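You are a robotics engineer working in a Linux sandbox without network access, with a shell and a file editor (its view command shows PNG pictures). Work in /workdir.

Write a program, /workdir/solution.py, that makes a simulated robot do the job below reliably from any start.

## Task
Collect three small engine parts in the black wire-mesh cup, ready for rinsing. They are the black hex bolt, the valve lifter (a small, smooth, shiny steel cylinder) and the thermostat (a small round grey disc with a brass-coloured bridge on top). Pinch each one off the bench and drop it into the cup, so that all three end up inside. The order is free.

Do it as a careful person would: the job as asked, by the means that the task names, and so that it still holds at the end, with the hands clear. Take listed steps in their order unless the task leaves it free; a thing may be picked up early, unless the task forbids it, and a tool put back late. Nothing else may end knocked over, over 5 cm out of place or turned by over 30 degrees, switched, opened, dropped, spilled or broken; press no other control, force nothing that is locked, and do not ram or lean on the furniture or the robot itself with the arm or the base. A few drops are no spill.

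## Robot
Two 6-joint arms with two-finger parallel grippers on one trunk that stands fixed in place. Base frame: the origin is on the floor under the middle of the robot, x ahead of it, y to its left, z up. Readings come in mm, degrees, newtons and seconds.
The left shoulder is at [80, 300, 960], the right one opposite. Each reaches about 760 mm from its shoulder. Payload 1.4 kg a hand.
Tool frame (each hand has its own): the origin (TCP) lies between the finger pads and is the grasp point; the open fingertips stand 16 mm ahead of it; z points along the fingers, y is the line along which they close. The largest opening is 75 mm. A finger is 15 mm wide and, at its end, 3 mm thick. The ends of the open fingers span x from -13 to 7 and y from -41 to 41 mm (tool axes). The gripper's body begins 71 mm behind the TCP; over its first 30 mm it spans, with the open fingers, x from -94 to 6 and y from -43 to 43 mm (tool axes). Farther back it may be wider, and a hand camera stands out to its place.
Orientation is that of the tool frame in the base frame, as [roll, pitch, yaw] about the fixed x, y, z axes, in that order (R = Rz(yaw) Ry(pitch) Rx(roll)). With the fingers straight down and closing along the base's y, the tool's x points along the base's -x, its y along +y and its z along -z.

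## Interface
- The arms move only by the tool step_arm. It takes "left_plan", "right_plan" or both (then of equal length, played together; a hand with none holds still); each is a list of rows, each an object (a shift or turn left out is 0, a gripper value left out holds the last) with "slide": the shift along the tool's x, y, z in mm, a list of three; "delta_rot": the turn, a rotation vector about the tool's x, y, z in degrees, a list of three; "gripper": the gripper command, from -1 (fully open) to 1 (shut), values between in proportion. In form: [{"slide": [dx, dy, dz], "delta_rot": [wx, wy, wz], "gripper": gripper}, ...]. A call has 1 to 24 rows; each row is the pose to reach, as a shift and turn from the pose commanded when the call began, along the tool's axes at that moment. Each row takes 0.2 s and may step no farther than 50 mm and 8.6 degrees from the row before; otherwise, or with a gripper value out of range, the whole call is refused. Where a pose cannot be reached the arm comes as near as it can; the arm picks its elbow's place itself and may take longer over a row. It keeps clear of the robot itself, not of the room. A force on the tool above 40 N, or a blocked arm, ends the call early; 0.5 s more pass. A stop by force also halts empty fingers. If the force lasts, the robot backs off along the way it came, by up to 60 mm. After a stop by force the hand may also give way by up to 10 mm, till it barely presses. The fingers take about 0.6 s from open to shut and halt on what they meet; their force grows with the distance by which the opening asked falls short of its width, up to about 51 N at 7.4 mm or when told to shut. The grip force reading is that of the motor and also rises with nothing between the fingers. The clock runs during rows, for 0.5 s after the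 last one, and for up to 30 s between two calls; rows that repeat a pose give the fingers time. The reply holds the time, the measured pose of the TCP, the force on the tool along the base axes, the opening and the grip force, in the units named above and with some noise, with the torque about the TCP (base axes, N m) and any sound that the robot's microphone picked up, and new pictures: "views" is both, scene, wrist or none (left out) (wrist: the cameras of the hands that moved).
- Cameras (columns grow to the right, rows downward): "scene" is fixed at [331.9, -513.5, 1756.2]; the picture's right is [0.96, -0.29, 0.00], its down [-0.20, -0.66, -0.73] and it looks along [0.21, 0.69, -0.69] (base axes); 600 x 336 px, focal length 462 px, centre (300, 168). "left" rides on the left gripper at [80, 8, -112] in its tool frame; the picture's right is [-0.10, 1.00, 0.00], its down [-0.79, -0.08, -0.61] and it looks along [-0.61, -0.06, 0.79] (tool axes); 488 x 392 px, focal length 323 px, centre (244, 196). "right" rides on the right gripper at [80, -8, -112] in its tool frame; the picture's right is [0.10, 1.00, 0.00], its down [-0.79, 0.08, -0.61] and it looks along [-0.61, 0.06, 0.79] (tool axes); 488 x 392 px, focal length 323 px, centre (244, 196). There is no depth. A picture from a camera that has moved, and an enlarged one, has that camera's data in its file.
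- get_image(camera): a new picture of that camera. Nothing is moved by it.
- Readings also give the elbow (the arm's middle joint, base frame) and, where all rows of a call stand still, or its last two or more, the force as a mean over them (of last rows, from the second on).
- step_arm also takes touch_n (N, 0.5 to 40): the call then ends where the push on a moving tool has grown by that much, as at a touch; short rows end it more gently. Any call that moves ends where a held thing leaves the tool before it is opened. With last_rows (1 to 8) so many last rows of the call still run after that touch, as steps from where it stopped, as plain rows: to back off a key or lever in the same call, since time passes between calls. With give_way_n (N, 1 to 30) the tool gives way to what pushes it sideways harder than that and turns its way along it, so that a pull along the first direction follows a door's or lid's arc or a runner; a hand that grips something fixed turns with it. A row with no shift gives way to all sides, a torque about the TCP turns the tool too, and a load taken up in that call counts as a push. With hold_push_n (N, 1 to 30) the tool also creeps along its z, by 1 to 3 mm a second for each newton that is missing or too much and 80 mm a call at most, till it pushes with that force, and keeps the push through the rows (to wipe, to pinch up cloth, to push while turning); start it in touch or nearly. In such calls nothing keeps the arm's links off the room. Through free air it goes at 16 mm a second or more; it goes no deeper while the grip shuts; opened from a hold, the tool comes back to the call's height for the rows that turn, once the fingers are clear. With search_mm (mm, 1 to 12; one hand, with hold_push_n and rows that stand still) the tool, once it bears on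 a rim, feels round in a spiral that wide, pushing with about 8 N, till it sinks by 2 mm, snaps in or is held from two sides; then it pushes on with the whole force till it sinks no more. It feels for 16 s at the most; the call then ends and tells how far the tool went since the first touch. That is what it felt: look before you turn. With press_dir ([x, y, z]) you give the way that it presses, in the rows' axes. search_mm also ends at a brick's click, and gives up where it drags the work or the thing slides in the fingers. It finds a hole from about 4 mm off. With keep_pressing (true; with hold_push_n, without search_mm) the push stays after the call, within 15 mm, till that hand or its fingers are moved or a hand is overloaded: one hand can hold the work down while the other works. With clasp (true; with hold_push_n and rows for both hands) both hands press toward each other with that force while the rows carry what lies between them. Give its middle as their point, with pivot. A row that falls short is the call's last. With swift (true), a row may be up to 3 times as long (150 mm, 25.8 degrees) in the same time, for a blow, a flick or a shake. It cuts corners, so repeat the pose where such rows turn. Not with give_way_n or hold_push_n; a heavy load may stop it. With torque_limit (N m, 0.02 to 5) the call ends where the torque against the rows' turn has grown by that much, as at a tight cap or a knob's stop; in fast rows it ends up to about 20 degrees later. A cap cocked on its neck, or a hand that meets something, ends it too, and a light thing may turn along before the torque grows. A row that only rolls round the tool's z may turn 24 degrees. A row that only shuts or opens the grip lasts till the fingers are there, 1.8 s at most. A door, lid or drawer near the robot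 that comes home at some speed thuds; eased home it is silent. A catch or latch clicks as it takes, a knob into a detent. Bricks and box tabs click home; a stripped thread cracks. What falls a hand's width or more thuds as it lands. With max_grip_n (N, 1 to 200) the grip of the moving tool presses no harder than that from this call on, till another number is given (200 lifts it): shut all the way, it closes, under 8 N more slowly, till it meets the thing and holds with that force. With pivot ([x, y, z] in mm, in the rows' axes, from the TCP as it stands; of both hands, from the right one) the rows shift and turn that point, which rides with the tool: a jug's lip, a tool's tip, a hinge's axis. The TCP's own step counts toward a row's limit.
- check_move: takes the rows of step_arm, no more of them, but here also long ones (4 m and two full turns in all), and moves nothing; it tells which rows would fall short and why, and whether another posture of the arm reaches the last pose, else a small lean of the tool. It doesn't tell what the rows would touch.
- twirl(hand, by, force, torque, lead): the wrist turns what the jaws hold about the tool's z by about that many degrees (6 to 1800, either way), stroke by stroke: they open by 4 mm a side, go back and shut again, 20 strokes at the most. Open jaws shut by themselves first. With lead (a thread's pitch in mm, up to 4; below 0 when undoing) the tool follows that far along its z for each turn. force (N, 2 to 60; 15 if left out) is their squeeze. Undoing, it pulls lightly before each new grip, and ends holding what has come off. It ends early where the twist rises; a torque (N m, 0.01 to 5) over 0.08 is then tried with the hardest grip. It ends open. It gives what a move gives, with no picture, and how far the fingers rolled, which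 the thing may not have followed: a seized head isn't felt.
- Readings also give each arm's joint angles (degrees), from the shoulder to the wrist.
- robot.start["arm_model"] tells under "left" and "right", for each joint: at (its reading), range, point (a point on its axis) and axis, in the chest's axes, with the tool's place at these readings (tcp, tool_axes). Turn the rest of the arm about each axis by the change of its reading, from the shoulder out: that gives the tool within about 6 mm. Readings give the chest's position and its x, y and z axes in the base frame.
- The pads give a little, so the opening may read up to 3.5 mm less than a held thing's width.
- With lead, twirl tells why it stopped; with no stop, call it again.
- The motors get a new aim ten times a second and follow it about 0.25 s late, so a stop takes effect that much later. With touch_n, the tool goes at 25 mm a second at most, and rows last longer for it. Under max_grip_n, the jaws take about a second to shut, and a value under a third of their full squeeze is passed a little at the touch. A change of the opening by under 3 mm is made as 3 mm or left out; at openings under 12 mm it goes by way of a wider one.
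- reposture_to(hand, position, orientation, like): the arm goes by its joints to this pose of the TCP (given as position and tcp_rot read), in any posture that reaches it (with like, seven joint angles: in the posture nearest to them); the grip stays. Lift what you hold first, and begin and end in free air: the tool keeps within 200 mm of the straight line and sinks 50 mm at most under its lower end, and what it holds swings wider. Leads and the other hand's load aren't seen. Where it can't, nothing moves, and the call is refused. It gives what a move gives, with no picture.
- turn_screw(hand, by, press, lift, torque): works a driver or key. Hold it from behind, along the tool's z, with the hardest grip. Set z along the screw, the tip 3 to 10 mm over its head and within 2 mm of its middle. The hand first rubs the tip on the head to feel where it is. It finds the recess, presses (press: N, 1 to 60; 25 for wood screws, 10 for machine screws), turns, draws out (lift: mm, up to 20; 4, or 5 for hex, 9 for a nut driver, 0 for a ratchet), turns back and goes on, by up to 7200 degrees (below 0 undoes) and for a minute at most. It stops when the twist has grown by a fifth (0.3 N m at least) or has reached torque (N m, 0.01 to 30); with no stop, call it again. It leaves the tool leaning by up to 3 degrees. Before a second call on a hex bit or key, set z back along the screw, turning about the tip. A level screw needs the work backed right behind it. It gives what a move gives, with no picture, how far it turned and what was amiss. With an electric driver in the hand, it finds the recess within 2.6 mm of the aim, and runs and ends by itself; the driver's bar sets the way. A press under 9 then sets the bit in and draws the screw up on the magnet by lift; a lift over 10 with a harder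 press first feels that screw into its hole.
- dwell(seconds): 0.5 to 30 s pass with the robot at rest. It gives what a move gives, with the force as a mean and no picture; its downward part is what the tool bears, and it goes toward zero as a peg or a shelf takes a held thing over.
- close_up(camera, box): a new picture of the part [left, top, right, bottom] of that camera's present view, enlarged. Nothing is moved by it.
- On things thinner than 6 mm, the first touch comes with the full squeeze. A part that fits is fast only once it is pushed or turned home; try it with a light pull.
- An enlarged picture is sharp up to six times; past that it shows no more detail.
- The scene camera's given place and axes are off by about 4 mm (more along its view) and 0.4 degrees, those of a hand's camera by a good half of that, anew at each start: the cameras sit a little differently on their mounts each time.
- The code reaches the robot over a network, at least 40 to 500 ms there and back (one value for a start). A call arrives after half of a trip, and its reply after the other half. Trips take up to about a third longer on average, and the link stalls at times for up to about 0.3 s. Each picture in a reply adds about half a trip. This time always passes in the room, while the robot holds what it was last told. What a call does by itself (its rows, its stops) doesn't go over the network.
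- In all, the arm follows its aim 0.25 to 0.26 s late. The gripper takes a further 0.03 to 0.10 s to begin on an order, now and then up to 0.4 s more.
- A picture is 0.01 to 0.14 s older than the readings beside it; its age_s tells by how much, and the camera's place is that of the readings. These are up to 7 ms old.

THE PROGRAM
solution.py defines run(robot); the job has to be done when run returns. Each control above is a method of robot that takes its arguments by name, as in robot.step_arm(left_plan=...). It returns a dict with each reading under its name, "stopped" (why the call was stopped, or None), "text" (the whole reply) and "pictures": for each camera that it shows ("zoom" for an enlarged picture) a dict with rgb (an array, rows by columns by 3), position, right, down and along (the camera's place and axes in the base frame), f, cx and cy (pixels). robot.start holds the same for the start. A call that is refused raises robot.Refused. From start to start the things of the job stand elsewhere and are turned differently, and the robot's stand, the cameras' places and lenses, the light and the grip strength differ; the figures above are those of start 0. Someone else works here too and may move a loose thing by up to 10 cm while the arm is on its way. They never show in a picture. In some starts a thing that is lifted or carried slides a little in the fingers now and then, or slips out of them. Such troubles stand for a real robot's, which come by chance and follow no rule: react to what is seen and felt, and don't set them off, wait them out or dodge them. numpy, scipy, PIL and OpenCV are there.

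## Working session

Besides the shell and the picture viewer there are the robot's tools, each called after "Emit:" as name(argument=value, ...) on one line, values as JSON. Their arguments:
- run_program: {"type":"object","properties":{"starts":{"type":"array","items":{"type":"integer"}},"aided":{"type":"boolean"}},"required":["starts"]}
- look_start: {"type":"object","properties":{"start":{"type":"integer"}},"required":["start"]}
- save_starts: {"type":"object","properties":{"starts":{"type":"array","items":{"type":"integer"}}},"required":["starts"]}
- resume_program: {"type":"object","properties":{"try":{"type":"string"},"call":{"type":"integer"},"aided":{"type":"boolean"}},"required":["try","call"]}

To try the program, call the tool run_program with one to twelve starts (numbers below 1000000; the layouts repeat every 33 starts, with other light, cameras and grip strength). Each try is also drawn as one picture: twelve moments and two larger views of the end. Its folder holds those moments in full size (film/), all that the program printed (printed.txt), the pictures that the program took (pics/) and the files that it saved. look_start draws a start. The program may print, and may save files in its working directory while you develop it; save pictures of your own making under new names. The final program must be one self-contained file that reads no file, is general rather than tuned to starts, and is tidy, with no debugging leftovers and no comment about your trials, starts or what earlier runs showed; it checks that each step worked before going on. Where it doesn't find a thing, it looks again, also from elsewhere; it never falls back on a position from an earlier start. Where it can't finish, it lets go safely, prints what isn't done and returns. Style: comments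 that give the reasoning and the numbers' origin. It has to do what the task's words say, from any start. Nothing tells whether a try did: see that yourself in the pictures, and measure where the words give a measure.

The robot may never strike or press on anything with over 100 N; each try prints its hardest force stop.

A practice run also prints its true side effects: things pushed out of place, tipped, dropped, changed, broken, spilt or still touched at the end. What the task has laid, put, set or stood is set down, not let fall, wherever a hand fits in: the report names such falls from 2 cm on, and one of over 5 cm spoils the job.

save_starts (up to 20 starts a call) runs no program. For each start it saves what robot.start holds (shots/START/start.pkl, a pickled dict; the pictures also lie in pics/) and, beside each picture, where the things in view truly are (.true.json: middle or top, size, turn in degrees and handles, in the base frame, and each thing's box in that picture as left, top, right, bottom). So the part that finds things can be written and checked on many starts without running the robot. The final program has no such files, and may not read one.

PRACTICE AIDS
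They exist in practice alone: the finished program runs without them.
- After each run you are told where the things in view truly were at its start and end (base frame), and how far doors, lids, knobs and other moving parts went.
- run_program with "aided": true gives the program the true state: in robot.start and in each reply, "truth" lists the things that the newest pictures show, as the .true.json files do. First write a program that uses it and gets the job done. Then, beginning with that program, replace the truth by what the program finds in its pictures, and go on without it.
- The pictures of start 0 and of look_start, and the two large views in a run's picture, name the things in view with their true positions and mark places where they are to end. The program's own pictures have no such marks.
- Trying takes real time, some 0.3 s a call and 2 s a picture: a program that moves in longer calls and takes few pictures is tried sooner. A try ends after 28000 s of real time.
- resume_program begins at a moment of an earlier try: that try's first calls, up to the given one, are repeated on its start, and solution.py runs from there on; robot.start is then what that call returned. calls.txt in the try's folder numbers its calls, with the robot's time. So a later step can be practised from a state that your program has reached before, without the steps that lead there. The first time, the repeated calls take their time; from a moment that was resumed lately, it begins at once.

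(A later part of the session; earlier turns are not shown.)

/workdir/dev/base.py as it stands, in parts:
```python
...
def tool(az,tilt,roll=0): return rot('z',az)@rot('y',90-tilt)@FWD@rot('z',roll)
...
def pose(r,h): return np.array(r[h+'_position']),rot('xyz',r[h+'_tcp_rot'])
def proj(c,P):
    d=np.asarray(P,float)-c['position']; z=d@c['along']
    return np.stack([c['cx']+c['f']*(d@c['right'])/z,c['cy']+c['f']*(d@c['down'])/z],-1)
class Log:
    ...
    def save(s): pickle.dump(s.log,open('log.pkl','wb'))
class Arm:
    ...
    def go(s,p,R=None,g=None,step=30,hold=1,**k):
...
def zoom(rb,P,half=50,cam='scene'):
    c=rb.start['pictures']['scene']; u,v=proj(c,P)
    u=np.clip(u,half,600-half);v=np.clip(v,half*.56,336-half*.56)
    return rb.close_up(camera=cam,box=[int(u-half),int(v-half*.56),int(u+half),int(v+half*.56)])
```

```bash
cd /workdir; ls runs/003_start0 runs/003_start0/pics; cut -c1-700 runs/003_start0/printed.txt | head -70
```

```text
runs/003_start0:
calls.txt
film
film.png
log.pkl
pics
printed.txt
solution.py

runs/003_start0/pics:
000_left.json
000_left.png
000_right.json
000_right.png
000_scene.json
000_scene.png
001_zoom.json
001_zoom.png
002_zoom.json
002_zoom.png
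003_zoom.json
003_zoom.png
004_zoom.json
004_zoom.png
005_zoom.json
005_zoom.png
008_left.json
008_left.png
008_scene.json
008_scene.png
009_zoom.json
009_zoom.png
010_left.json
010_left.png
011_zoom.json
011_zoom.png
012_left.json
012_left.png
013_zoom.json
013_zoom.png
014_zoom.json
014_zoom.png
015_zoom.json
015_zoom.png
017_left.json
017_left.png
019_zoom.json
019_zoom.png
020_left.json
020_left.png
021_zoom.json
021_zoom.png
022_zoom.json
022_zoom.png
023_zoom.json
023_zoom.png
025_left.json
025_left.png
026_zoom.json
026_zoom.png
027_left.json
027_left.png
029_zoom.json
029_zoom.png
030_left.json
030_left.png
030_scene.json
030_scene.png
031_zoom.json
031_zoom.png
032_zoom.json
032_zoom.png
033_left.json
033_left.png
034_left.json
034_left.png
[{'name': 'hex bolt', 'centre': [531.0, 124.0, 911.0], 'size': [69.0, 22.0, 20.0], 'yaw': -103.0, 'tilt': 0, 'foot_top_z': [901.0, 921.0]}, {'name': 'pen pot', 'centre': [787.0, 211.0, 950.0], 'size': [80.0, 80.0, 98.0], 'yaw': -115.0, 'tilt': 0, 'foot_top_z': [901.0, 999.0]}, {'name': 'gummed valve lifter', 'centre': [636.0, 163.0, 925.0], 'size': [21.0, 21.0, 48.0], 'yaw': -22.0, 'tilt': 0, 'foot_top_z': [901.0, 949.0]}, {'name': 'thermostat', 'centre': [525.0, -40.0, 912.0], 'size': [52.0, 52.0, 21.0], 'yaw': 1.0, 'tilt': 0, 'foot_top_z': [901.0, 922.0]}, {'name': 'timing gear', 'centre': [527.0, 341.0, 913.0], 'size': [87.0, 87.0, 24.0], 'yaw': -90.0, 'tilt': 0, 'foot_top_z': [901.0, 925
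6.00 times; it has an f, cx and cy of its own dict_keys(['stopped', 'text', '6.00 times; it has an f, cx and cy of its own', 'truth', 'pictures']) {'position': array([ 331.9, -513.5, 1756.2]), 'right': array([ 1. , -0.3,  0. ]), 'down': array([-0.2, -0.7, -0.7]), 'along': array([ 0.2,  0.7, -0.7]), 'f': 2769.5, 'cx': 168.0, 'cy': -594.0, 'age_s': 0.074, 'rgb': (336, 600, 3)}
[{'name': 'hex bolt', 'centre': [531.0, 124.0, 911.0], 'size': [69.0, 22.0, 20.0], 'yaw': -103.0, 'tilt': 0, 'foot_top_z': [901.0, 921.0]}, {'name': 'pen pot', 'centre': [787.0, 211.0, 950.0], 'size': [80.0, 80.0, 98.0], 'yaw': -115.0, 'tilt': 0, 'foot_top_z': [901.0, 999.0]}, {'name': 'gummed valve lifter', 'centre': [636.0, 163.0, 925.0], 'size': [21.0, 21.0, 48.0], 'yaw': -22.0, 'tilt': 0, 'foot_top_z': [901.0, 949.0]}, {'name': 'thermostat', 'centre': [525.0, -40.0, 912.0], 'size': [52.0, 52.0, 21.0], 'yaw': 1.0, 'tilt': 0, 'foot_top_z': [901.0, 922.0]}, {'name': 'timing gear', 'centre': [527.0, 341.0, 913.0], 'size': [87.0, 87.0, 24.0], 'yaw': -90.0, 'tilt': 0, 'foot_top_z': [901.0, 925
2.80 times; it has an f, cx and cy of its own (336, 600, 3)
{'stopped': None, 'text': 'left hand would fall short: row 2 (row 2: joint 4 at its end (1 is at the shoulder); short by 471.0 mm and 0.0 degrees; no clear posture reaches the last pose from here)', 'left hand would fall short': 'row 2 (row 2: joint 4 at its end (1 is at the shoulder); short by 471.0 mm and 0.0 degrees; no clear posture reaches the last pose from here)', 'truth': [{'name': 'hex bolt', 'centre': [531.0, 124.0, 911.0], 'size': [69.0, 22.0, 20.0], 'yaw': -103.0, 'tilt': 0, 'foot_top_z': [901.0, 921.0]}, {'name': 'pen pot', 'centre': [787.0, 211.0, 950.0], 'size': [80.0, 80.0, 98.0], 'yaw': -115.0, 'tilt': 0, 'foot_top_z': [901.0, 999.0]}, {'name':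 'gummed valve lifter', 'centre
7 left cmd [ 392.9  298.7 1022.1] err [ 0.7  0.3 -3.3] [-0.1  0.6 -0.1] F [-1.1, 0.9, -2.5] w 75.0 0.0 None q [0.2, 10.4, 0.0, 83.6, 71.6, 89.9, 0.0] 424.0
t: 2.3
left_position: [393.6, 299.0, 1018.8]
left_tcp_rot: [-179.9, 14.4, 179.9]
left_wrist_force: [-1.1, 0.9, -2.5]
left_wrist_torque: [-0.03, -0.03, -0.08]
left_grip_width: 75.0
left_gripper_force: 0.0
left_joint angles: [0.2, 10.4, 0.0, 83.6, 71.6, 89.9, 0.0]
left_elbow: [127.9, 300.1, 1219.9]
right_position: [396.9, -300.6, 884.1]
right_tcp_rot: [179.5, 0.0, -179.9]
right_wrist_force: [-0.4, -0.2, -0.1]
right_wrist_torque: [0.03, 0.0, 0.03]
right_grip_width: 75.0
right_gripper_force: 0.0
right_joint angles: [-0.3, 26.8, 0.0, 93.4, 59.8, 89.5, -0.4]
right_elbow: [198.8, -300.9, 1196.1]
left joints allow a turn about the tool's z of: [120.0, -120.0]
chest position: [-0.1, 0.0, 959.9]
chest axes: [[1.0, 0.0, 0.0], [0.0, 1.0, 0.0], [0.0, 0.0, 1.0]]
8 left cmd [ 460.  220. 1080.] err [-2.6  2.   0.4] [-0.1  0.1  0.6] F [-3.8, 1.3, -4.2] w 75.0 0.0 None q [10.7, 17.8, 0.0, 62.1, 72.2, 88.2, -3.2] 471.0
t: 3.9
left_position: [457.4, 222.0, 1080.4]
left_tcp_rot: [-179.9, 27.9, 165.6]
left_wrist_force: [-3.8, 1.3, -4.2]
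left_wrist_torque: [0.01, 0.02, 0.03]
left_grip_width: 75.0
left_gripper_force: 0.0
left_joint angles: [10.7, 17.8, 0.0, 62.1, 72.2, 88.2, -3.2]
left_elbow: [159.0, 280.8, 1210.9]
right_position: [396.9, -300.6, 884.1]
right_tcp_rot: [179.5, 0.0, -179.9]
right_wrist_force: [0.1, 0.1, -0.7]
right_wrist_torque: [0.01, 0.01, -0.02]
right_grip_width: 75.0
right_gripper_force: 0.2
right_joint angles: [-0.3, 26.8, 0.0, 93.4, 59.8, 89.5, -0.4]
right_elbow: [198.8, -300.9, 1196.1]
left joints allow a turn about the tool's z of: [120.0, -120.0]
chest position: [-0.1, 0.0, 959.9]
chest axes: [[1.0, 0.0, 0.0], [0.0, 1.0, 0.0], [0.0, 0.0, 1.0]]
[{'name': 'hex bolt', 'centre': [531.0, 124.0, 911.0], 'size': [69.0, 22.0, 20.0], 'yaw': -103.0, 'tilt': 0, 'foot_top_z': [901.0, 921.0]}, {'name': 'pen pot', 'centre': [787.0, 211.0, 950.0], 'size': [80.0, 80.0, 98.0], 'yaw': -115.0, 'tilt': 0, 'foot_top_z': [901.0, 999.0]}, {'name': 'gummed valve lifter', 'centre': [636.0, 163.0, 925.0], 'size': [21.0, 21.0, 48.0], 'yaw': -22.0, 'tilt': 0, 'foot_top_z': [901.0, 949.0]}, {'name': 'thermostat', 'centre': [525.0, -40.0, 912.0], 'size': [52.0, 52.0, 21.0], 'yaw': 1.0, 'tilt': 0, 'foot_top_z': [901.0, 922.0]}, {'name': 'timing gear', 'centre': [527.0, 341.0, 913.0], 'size': [87.0, 87.0, 24.0], 'yaw': -90.0, 'tilt': 0, 'foot_top_z': [901.0, 925
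10 left cmd [ 477.6  143.9 1027.8] err [-2.8  1.9  1.6] [-0.   0.1 -0.4] F [-6.5, 2.6, -3.6] w 75.0 0.1 None q [20.3, 25.6, 0.0, 62.8, 65.7, 89.7, -0.4] 470.0
12 left cmd [506.4 133.2 964.9] err [-0.4 -0.   6.9] [-0.3 -0.5 -0.3] F [1.4, -0.2, 1.5] w 75.0 0.2 None q [20.5, 31.1, 0.0, 68.0, 54.3, 89.8, -0.2] 460.0
2.00 times; it has an f, cx and cy of its own (392, 488, 3)
16 left cmd [ 473.5  145.5 1036.8] err [ 1.5  0.1 -4.3] [-0.   0.2 -0.4] F [2.6, -0.5, -0.3] w 75.0 0.0 None q [20.3, 26.1, 0.0, 61.4, 66.8, 89.7, -0.4] 472.0
17 left cmd [ 554.7  182.3 1024.6] err [-2.1  0.2  5.4] [-0.1 -0.2 -0.1] F [-0.6, -0.6, 1.1] w 75.0 0.0 None q [13.4, 26.2, 0.0, 67.3, 46.3, 90.0, 0.0] 461.0
19 left cmd [598.5 171.9 971. ] err [-5.4  0.2  1.3] [0.1 0.7 0. ] F [-7.6, 1.0, -2.1] w 75.0 0.1 None q [13.5, 36.8, 0.0, 63.6, 40.2, 90.0, 0.1] 468.0
2.00 times; it has an f, cx and cy of its own (392, 488, 3)
23 left cmd [ 548.5  183.8 1032.2] err [ 3.2 -1.6 -0.7] [-0.1 -0.3 -0.1] F [6.1, -1.9, 2.1] w 75.0 0.0 None q [13.5, 26.0, 0.0, 67.3, 46.4, 90.0, 0.0] 461.0
24 left cmd [ 600.  230. 1100.] err [-1.4 -0.2  3.3] [-0.1 -0.6 -0.2] F [-6.1, -0.2, -5.0] w 75.0 0.0 None q [7.5, 34.2, 0.0, 41.9, 55.3, 90.3, 0.2] 501.0
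26 left cmd [ 700.  220. 1090.] err [-4.  -0.5  0.8] [-0.   0.4 -0. ] F [-6.1, 0.8, -2.5] w 0.0 39.6 None q [7.2, 44.7, 0.0, 39.2, 31.6, 90.2, 0.2] 504.0
28 left cmd [ 787.  211. 1070.] err [-2.8 -1.5  1.7] [-0.1  0.4 -0. ] F [-8.8, 1.0, -1.5] w 0.0 39.6 None q [7.2, 58.9, 0.0, 35.4, 1.2, 90.2, 0.2] 507.0
31 left cmd [ 787.  211. 1070.] err [-3.  -2.   1.8] [-0.1  0.4 -0. ] F [-2.5, 0.8, -0.3] w 38.0 0.0 None q [7.2, 58.8, 0.0, 35.4, 1.2, 90.3, 0.2] 507.0
32 left cmd [ 550.  250. 1100.] err [ 2.4 -2.2 -7.9] [0.1 0.6 0. ] F [1.2, 0.0, -1.0] w 75.0 0.1 None q [5.9, 23.1, 0.0, 59.2, 53.3, 89.3, -0.8] 476.0
```

View /workdir/runs/003_start0/film.png

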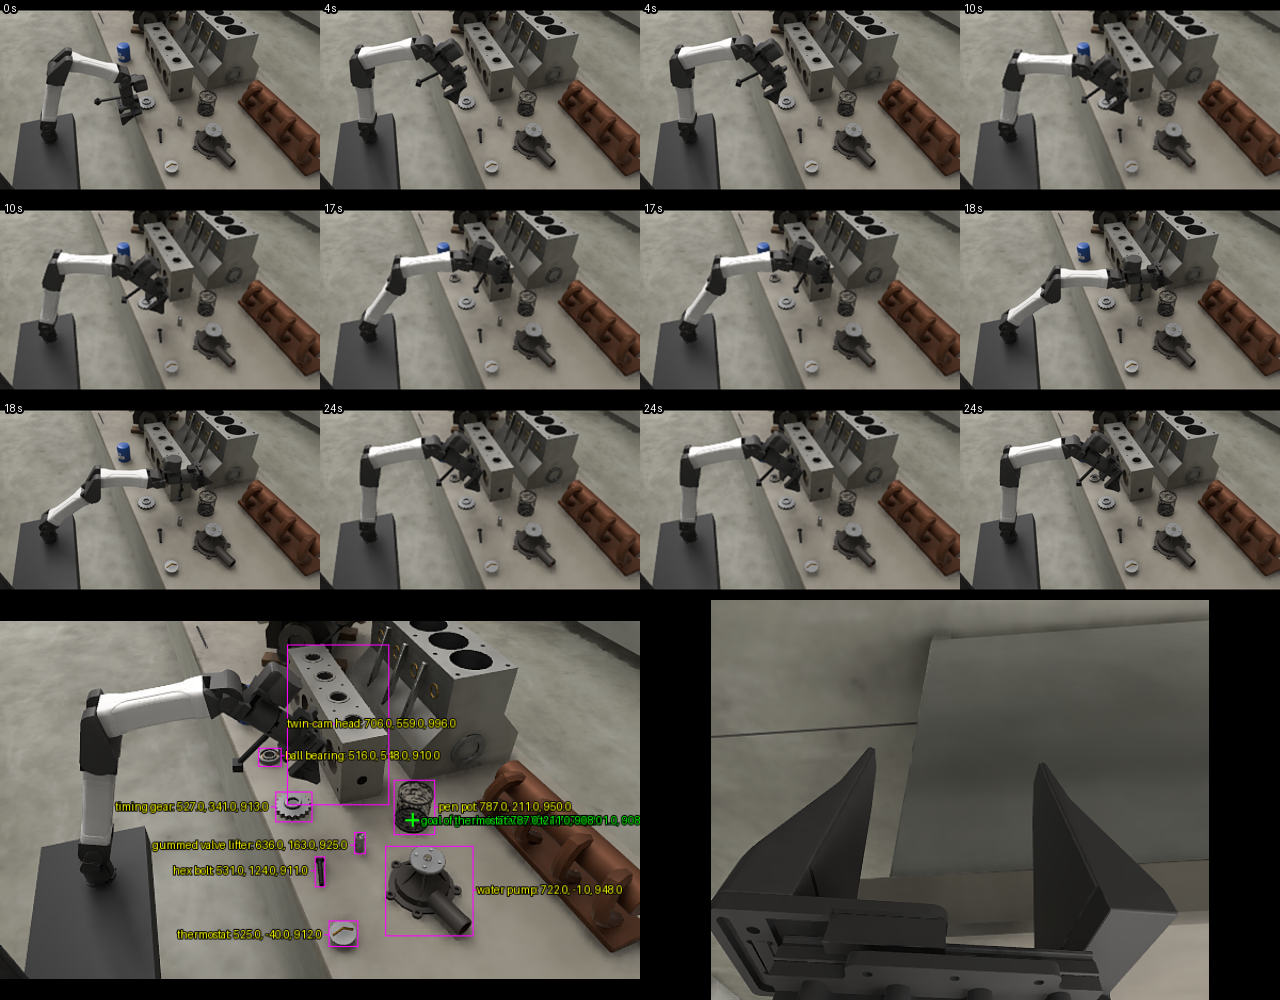

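```bash
cd /workdir; cat > dev/mont.py <<'E'
import sys,cv2,numpy as np,os
def mont(ims,cols,out,scale=1,labels=None):
    h=max(i.shape[0] for i in ims);w=max(i.shape[1] for i in ims)
    rows=-(-len(ims)//cols);M=np.zeros((rows*h,cols*w,3),np.uint8)
    for k,i in enumerate(ims):
        y,x=k//cols*h,k%cols*w;M[y:y+i.shape[0],x:x+i.shape[1]]=i
        if labels: cv2.putText(M,str(labels[k]),(x+4,y+int(16/scale)),0,0.5/scale,(0,255,255),max(1,int(1/scale)))
    if scale!=1:M=cv2.resize(M,None,fx=scale,fy=scale,interpolation=cv2.INTER_AREA)
    cv2.imwrite(out,M)
if __name__=='__main__':
    fs=sys.argv[4:]
    mont([cv2.imread(f) for f in fs],int(sys.argv[2]),sys.argv[1],float(sys.argv[3]),[os.path.basename(f)[:-4] for f in fs])
E
P=runs/003_start0/pics; python3 dev/mont.py dev/a.png 3 0.85 $P/00[1-59]_zoom.png $P/01[34]_zoom.png $P/02[12]_zoom.png $P/03[12]_zoom.png;  python3 dev/mont.py dev/b.png 4 0.85 $P/008_left.png $P/0[123]*_left.png $P/015_zoom.png $P/023_zoom.png
```

```text
(no output)
```

View /workdir/dev/a.png

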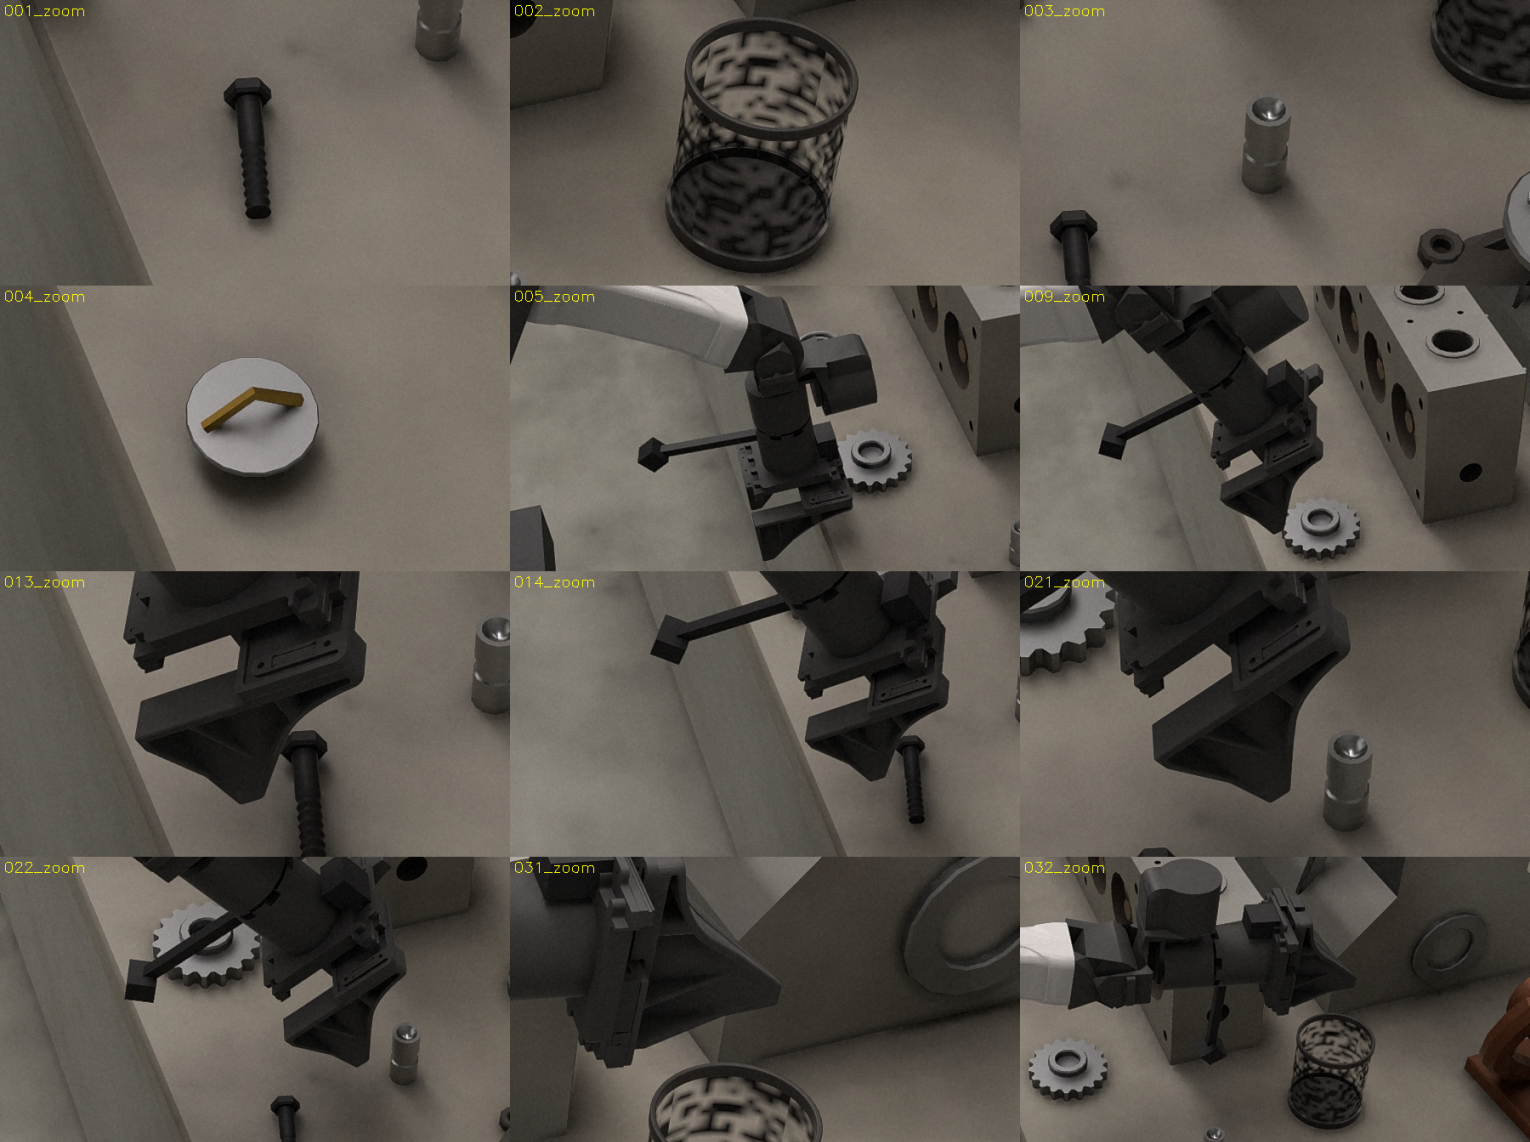

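View /workdir/dev/b.png

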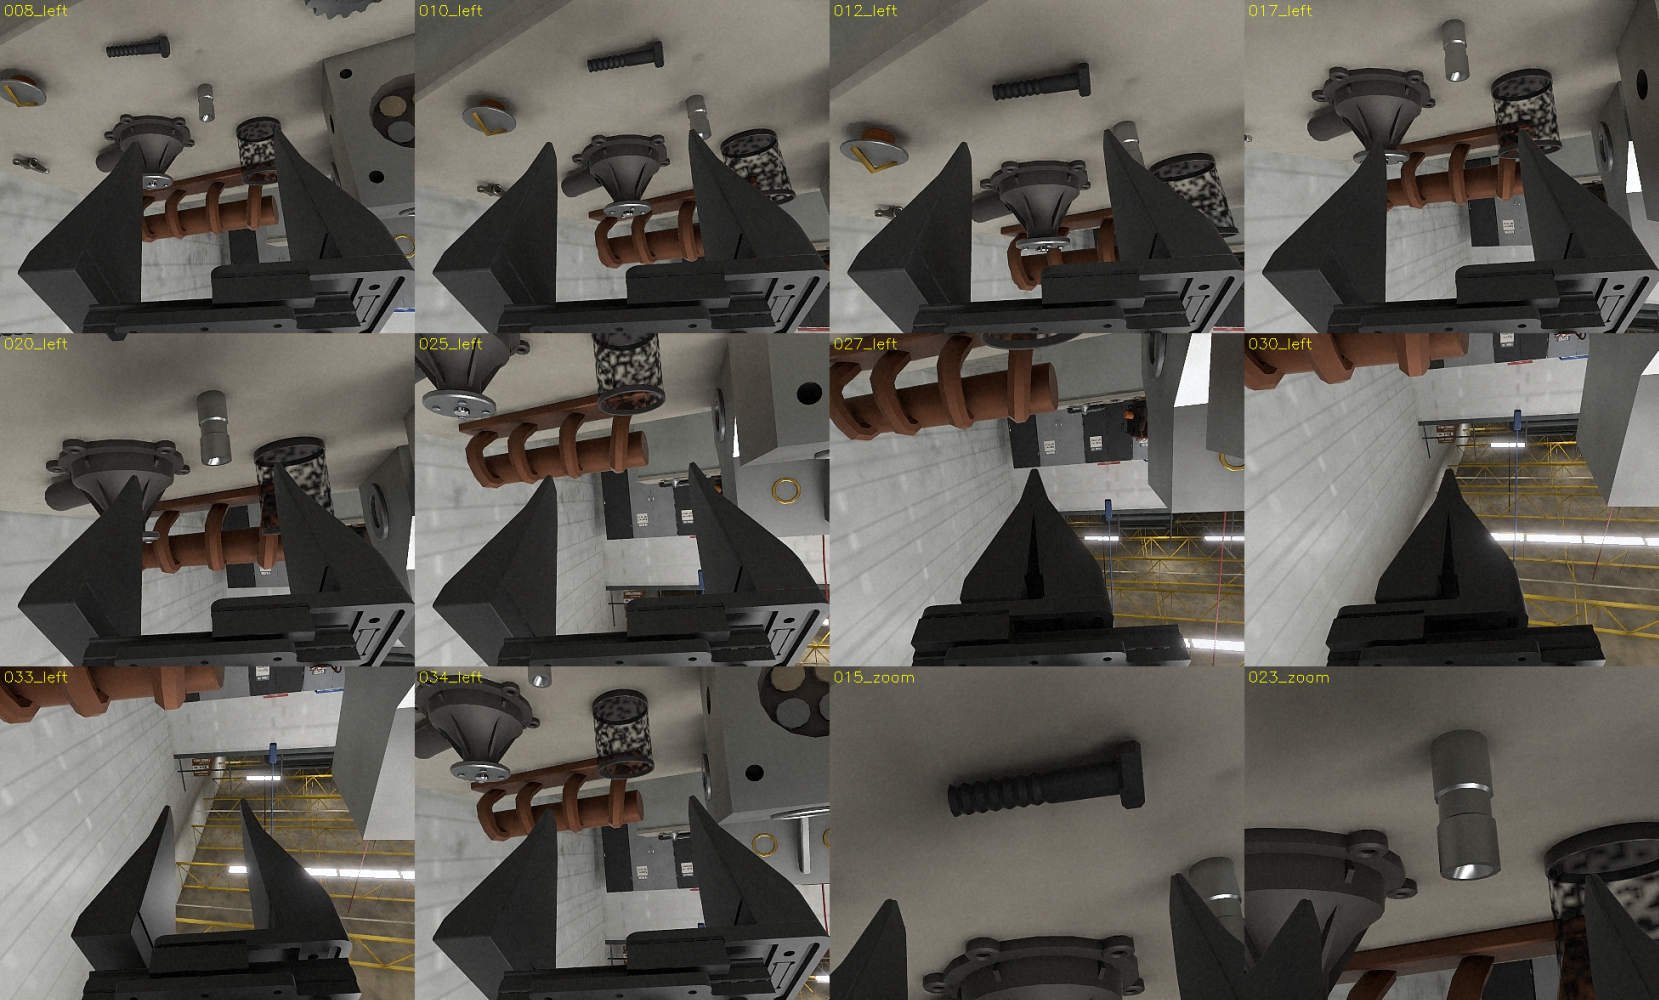

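```bash
cd /workdir; cat > dev/t1.py <<'E'
exec(open('dev/base.py').read())
import sys; sys.path.insert(0,'dev')
from mont import mont
L=pickle.load(open('runs/003_start0/log.pkl','rb'))
print([o for o in L[8][2]['truth'] if 'box' in o][:2])
def ring(c,r,z): 
    a=np.linspace(0,2*np.pi,40);return np.c_[c[0]+r*np.cos(a),c[1]+r*np.sin(a),a*0+z]
def draw(im,c,P,col=(0,255,0)):
    if ((P-c['position'])@c['along']).min()>10: cv2.polylines(im,[((proj(c,P)-.5)*16).astype(np.int32)],False,col,1,cv2.LINE_AA,4)
ims=[];lab=[];last=None
for i,(n,k,r) in enumerate(L):
    if 'left_position' in r:last=r
    for cn,c in r.get('pictures',{}).items():
        if (cn=='left' and i in(8,12,19,24)) or i in(2,3,4,5,13,14,21,30):
            im=(255*(c['rgb'][...,::-1]/255)**.7).astype(np.uint8).copy()
            for P in (ring([787,211],40,901),ring([787,211],40,999),ring([636,163],10.5,901),ring([636,163],10.5,949),ring([525,-40],26,910),np.array([531,124,910])+np.outer([-34.5,34.5],[np.cos(-1.798),np.sin(-1.798),0])):draw(im,c,P)
            p,R=pose(last,'left')
            for Q in ([[-13,-41,16],[7,-41,16]],[[-13,41,16],[7,41,16]],[[-44,0,-166],[-44,0,-71],[0,0,0],[80,8,-112]],[[-94,-43,-71],[6,-43,-71],[6,43,-71],[-94,43,-71],[-94,-43,-71]]):draw(im,c,p+np.array(Q)@R.T,(0,0,255))
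            ims.append(im);lab.append(i)
mont(ims,3,'dev/a.png',0.9,lab)
E
python3 dev/t1.py
```

```text
[]
```

View /workdir/dev/a.png

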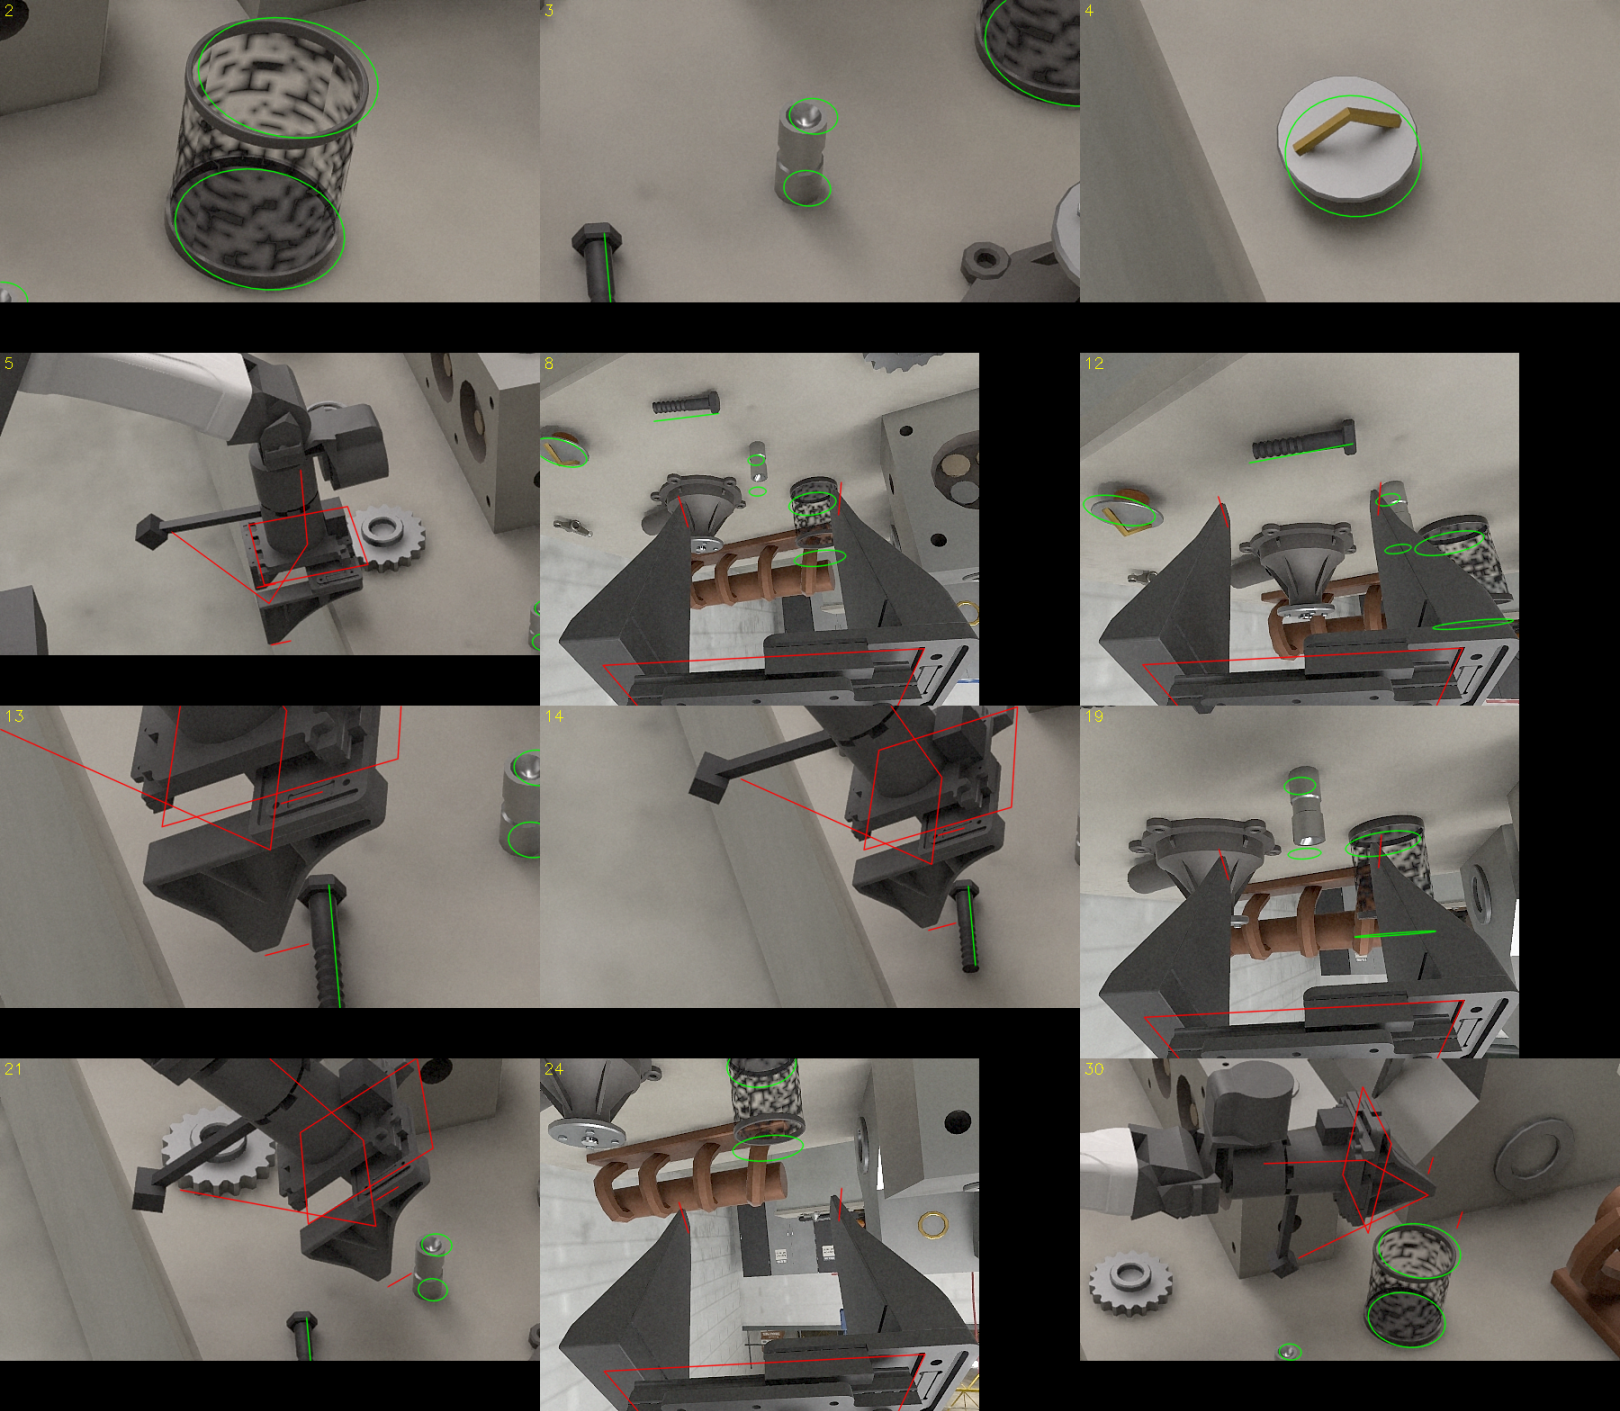

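```bash
cd /workdir; cat > dev/e2.py <<'E'
def hz(rb,a,P,k=3):
    p,R=pose(rb.last,a.h); c0=rb.start['pictures'][a.h]; p0,R0=pose(rb.start,a.h)
    u,v=proj(c0,p0+R0@R.T@(P-p)); w,h=244/k,196/k
    u=np.clip(u,w,488-w);v=np.clip(v-12,h,392-h)
    return rb.close_up(camera=a.h,box=[int(u-w),int(v-h),int(u+w),int(v+h)])
def run(robot):
    rb=Log(robot)
    try:
        T={o['name']:np.array(o['centre']) for o in robot.start['truth']}
        a=Arm(rb,'left')
        a.go(a.p+[0,0,160],tool(0,20))
        a.go([460,220,1080],tool(-15,28),views='wrist')
        for n in ('pen pot','water pump'): hz(rb,a,T[n],3)
        a.go([400,300,1130],tool(10,32),views='wrist');hz(rb,a,T['timing gear'],2.5)
        p=np.array([600,100,1230.]); v=robot.start['pictures']['scene']['position']-(p+[-70,0,0]); v/=np.linalg.norm(v)
        z=np.array([1,-.3,0]);z-=v*(z@v);z/=np.linalg.norm(z)
        R1=np.c_[np.cross(-v,z),-v,z]; R2=np.c_[-v,np.cross(z,-v),z]
        a.go([480,200,1200],tool(-10,60))
        a.go(p,R1,views='wrist');zoom(rb,p-50*z-40*R1[:,0],80);zoom(rb,p-130*z-30*R1[:,0],150)
        a.go(p,R2,views='wrist');zoom(rb,p-50*z,100);zoom(rb,p-130*z,150)
        a.go(p,R2,g=.3,hold=3);zoom(rb,p-50*z,100)
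        a.go([460,180,1100],tool(-15,35),g=1)
        # stiffness
        R=tool(-30,25);q=np.array([500,50,950.])
        a.go(q+[0,0,60],R);a.go(q,R,views='wrist')
        for z in (925,915,910,905,900,895,890): a.go([500,50,z],R)
        rb.get_image(camera='left')
        a.go(q,R);r=a.go([500,50,890],R,touch_n=6,step=3);print(r['text'][:400]); a.p=pose(r,'left')[0]
        a.go(q+[0,0,60],R,g=-1)
        C=T['pen pot']; azc=np.degrees(np.arctan2(C[1]-300,C[0]-60))
        for n,tl,roll,dz in (('gummed valve lifter',40,0,6),('thermostat',34,0,8),('hex bolt',10,83,5)):
            P=T[n]+[0,0,dz]; az=np.degrees(np.arctan2(P[1]-300,P[0]-60)); R=tool(az,tl,roll)
            a.go(P-100*R[:,2],R,g=-1 if roll==0 else -.1,views='wrist')
            a.go(P-45*R[:,2],R,views='wrist');hz(rb,a,P,2.2)
            a.go(P,R,views='wrist',step=15)
            a.go(P,R,g=1,hold=4,views='wrist');zoom(rb,P)
            a.go(P-30*R[:,2]+[0,0,30],R,views='wrist');hz(rb,a,a.p,2)
            a.go([560,200,1070],tool(-10,50))
            a.go([C[0]-80,C[1]+10,1060],tool(azc,75),views='wrist')
            a.go([C[0],C[1],1050],tool(azc,84),views='wrist');zoom(rb,a.p)
            r=a.go(a.p,g=-1,hold=5,views='wrist');print(r['text'][-200:]);zoom(rb,C)
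            a.go([560,200,1070],tool(-10,50))
    finally: rb.save()
E
cat dev/base.py dev/e2.py > solution.py
```

```text
(no output)
```

Emit:
run_program(starts=[0], aided=true)

```text
start 0: the program ran to its end; ended at 92 s after 74 calls; force stops 1, the hardest at 40 N; side effects: none; picture: runs/004_start0/film.png
truly, at the start (base frame, mm): hex bolt middle [531.0, 124.0, 911.0], turned -103.0 degrees; pen pot middle [787.0, 211.0, 950.0], turned -115.0 degrees; gummed valve lifter middle [636.0, 163.0, 925.0], turned -22.0 degrees; thermostat middle [525.0, -40.0, 912.0], turned 1.0 degrees; timing gear middle [527.0, 341.0, 913.0], turned -90.0 degrees; ball bearing middle [516.0, 548.0, 910.0], turned -88.0 degrees; twin-cam head middle [706.0, 559.0, 996.0], turned -90.0 degrees; water pump middle [722.0, -1.0, 948.0], turned -87.0 degrees
truly, at the end (base frame, mm): hex bolt middle [531.0, 124.0, 911.0], turned -103.0 degrees; pen pot middle [767.0, 207.0, 950.0], turned -121.0 degrees; gummed valve lifter middle [750.0, 226.0, 929.0], turned 130.0 degrees; thermostat middle [772.0, 202.0, 929.0], turned 143.0 degrees; timing gear middle [527.0, 341.0, 913.0], turned -90.0 degrees; ball bearing middle [516.0, 548.0, 910.0], turned -88.0 degrees; water pump middle [722.0, -1.0, 948.0], turned -87.0 degrees; twin-cam head middle [710.0, 559.0, 996.0], turned -88.0 degrees
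34.8, 4.8, 91.3, 0.3] 508.0
57 left cmd [ 787.  211. 1050.] err [ -6.   -5.8 -19.3] [0.6 5.7 0.6] F [-6.8, 0.2, -1.9] w 74.5 0.1 None q [7.8, 61.1, 0.0, 34.7, 5.9, 91.3, 0.4] 508.0

right_elbow: [198.8, -300.9, 1196.1]
left joints allow a turn about the tool's z of: [110.0, -110.0]
chest position: [-0.1, 0.0, 959.9]
chest axes: [[1.0, 0.0, 0.0], [0.0, 1.0, 0.0], [0.0, 0.0, 1.0]]
59 left cmd [ 560.  200. 1070.] err [ 4.  -4.   0.6] [0.3 3.3 0.3] F [-3.8, 1.8, -3.8] w 74.5 0.1 None q [12.0, 23.8, 0.0, 64.8, 44.7, 91.5, 1.7] 466.0
60 left cmd [ 514.7  130.1 1014.5] err [15.  23.1 23.9] [-16.7  -4.7  30.1] F [2.4, -1.4, 1.1] w 41.5 0.0 None q [19.4, 46.7, 0.0, 25.3, 86.0, 84.4, -51.3] 513.0
61 left cmd [523.7 126.7 960.3] err [23.  12.6 20.4] [-16.2  -3.5  29.4] F [8.2, -3.0, 3.1] w 41.5 0.1 None q [20.2, 46.2, 0.0, 40.4, 72.5, 84.2, -51.1] 502.0
63 left cmd [531. 124. 916.] err [29.   6.1 39.1] [-17.3  -5.   29.3] F [-0.4, 1.5, 1.7] w 41.5 0.1 None q [20.7, 46.8, 0.0, 45.8, 64.7, 84.4, -50.7] 496.0
64 left cmd [531. 124. 916.] err [29.6  5.9 33.5] [-16.9  -4.7  29.3] F [3.2, -0.4, 1.3] w 0.0 39.2 None q [20.7, 47.2, 0.0, 46.1, 64.3, 84.4, -50.7] 496.0
66 left cmd [526.1 125.8 975.5] err [20.4 16.1 24.6] [-16.6  -4.7  29.6] F [-0.4, -0.6, -0.2] w 0.0 39.3 None q [20.1, 46.8, 0.0, 34.8, 76.4, 84.5, -51.1] 507.0
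68 left cmd [ 560.  200. 1070.] err [-32.9  43.3  -2.2] [-16.1  -3.9  29. ] F [2.2, -0.8, 1.7] w 0.0 39.9 None q [8.8, 6.2, 0.0, 93.1, 27.4, 102.6, 29.3] 397.0
69 left cmd [ 707.  221. 1060.] err [-68.7 106.4  -2.7] [-16.6  -3.2  29.1] F [-9.0, -0.1, 1.0] w 0.0 39.7 None q [1.0, 20.3, 0.0, 95.6, -11.7, 108.5, 21.8] 390.0
70 left cmd [ 787.  211. 1050.] err [-145.8  118.3    6. ] [-16.1   6.2  28.6] F [-1.3, 0.2, 2.5] w 0.0 0.1 stopped in row 3 (left hand): the force on the tool passed its limit at 40 N (the readings are from after the stop); the commanded pose is now the measured one q [1.2, 21.3, 0.0, 93.9, -10.5, 109.7, 20.4] 395.0
72 left cmd [ 787.  211. 1050.] err [-156.5  139.4    1.1] [-13.7   7.8  33. ] F [-10.4, 2.2, 2.1] w 74.3 0.0 None q [0.1, 20.5, 0.0, 94.3, -7.7, 113.1, 19.3] 394.0
joints allow a turn about the tool's z of: [140.0, -90.0]
chest position: [-0.5, 0.0, 959.9]
chest axes: [[1.0, 0.0, 0.0005], [0.0, 1.0, 0.0], [-0.0005, 0.0, 1.0]]
stops so far: 1, the hardest at 40 N
74 left cmd [ 560.  200. 1070.] err [-107.2   25.3   40.1] [-16.    5.7  28.2] F [3.1, -0.5, 0.4] w 74.9 0.1 None q [11.9, 0.1, 0.0, 83.9, 51.8, 100.9, 32.9] 423.0
```

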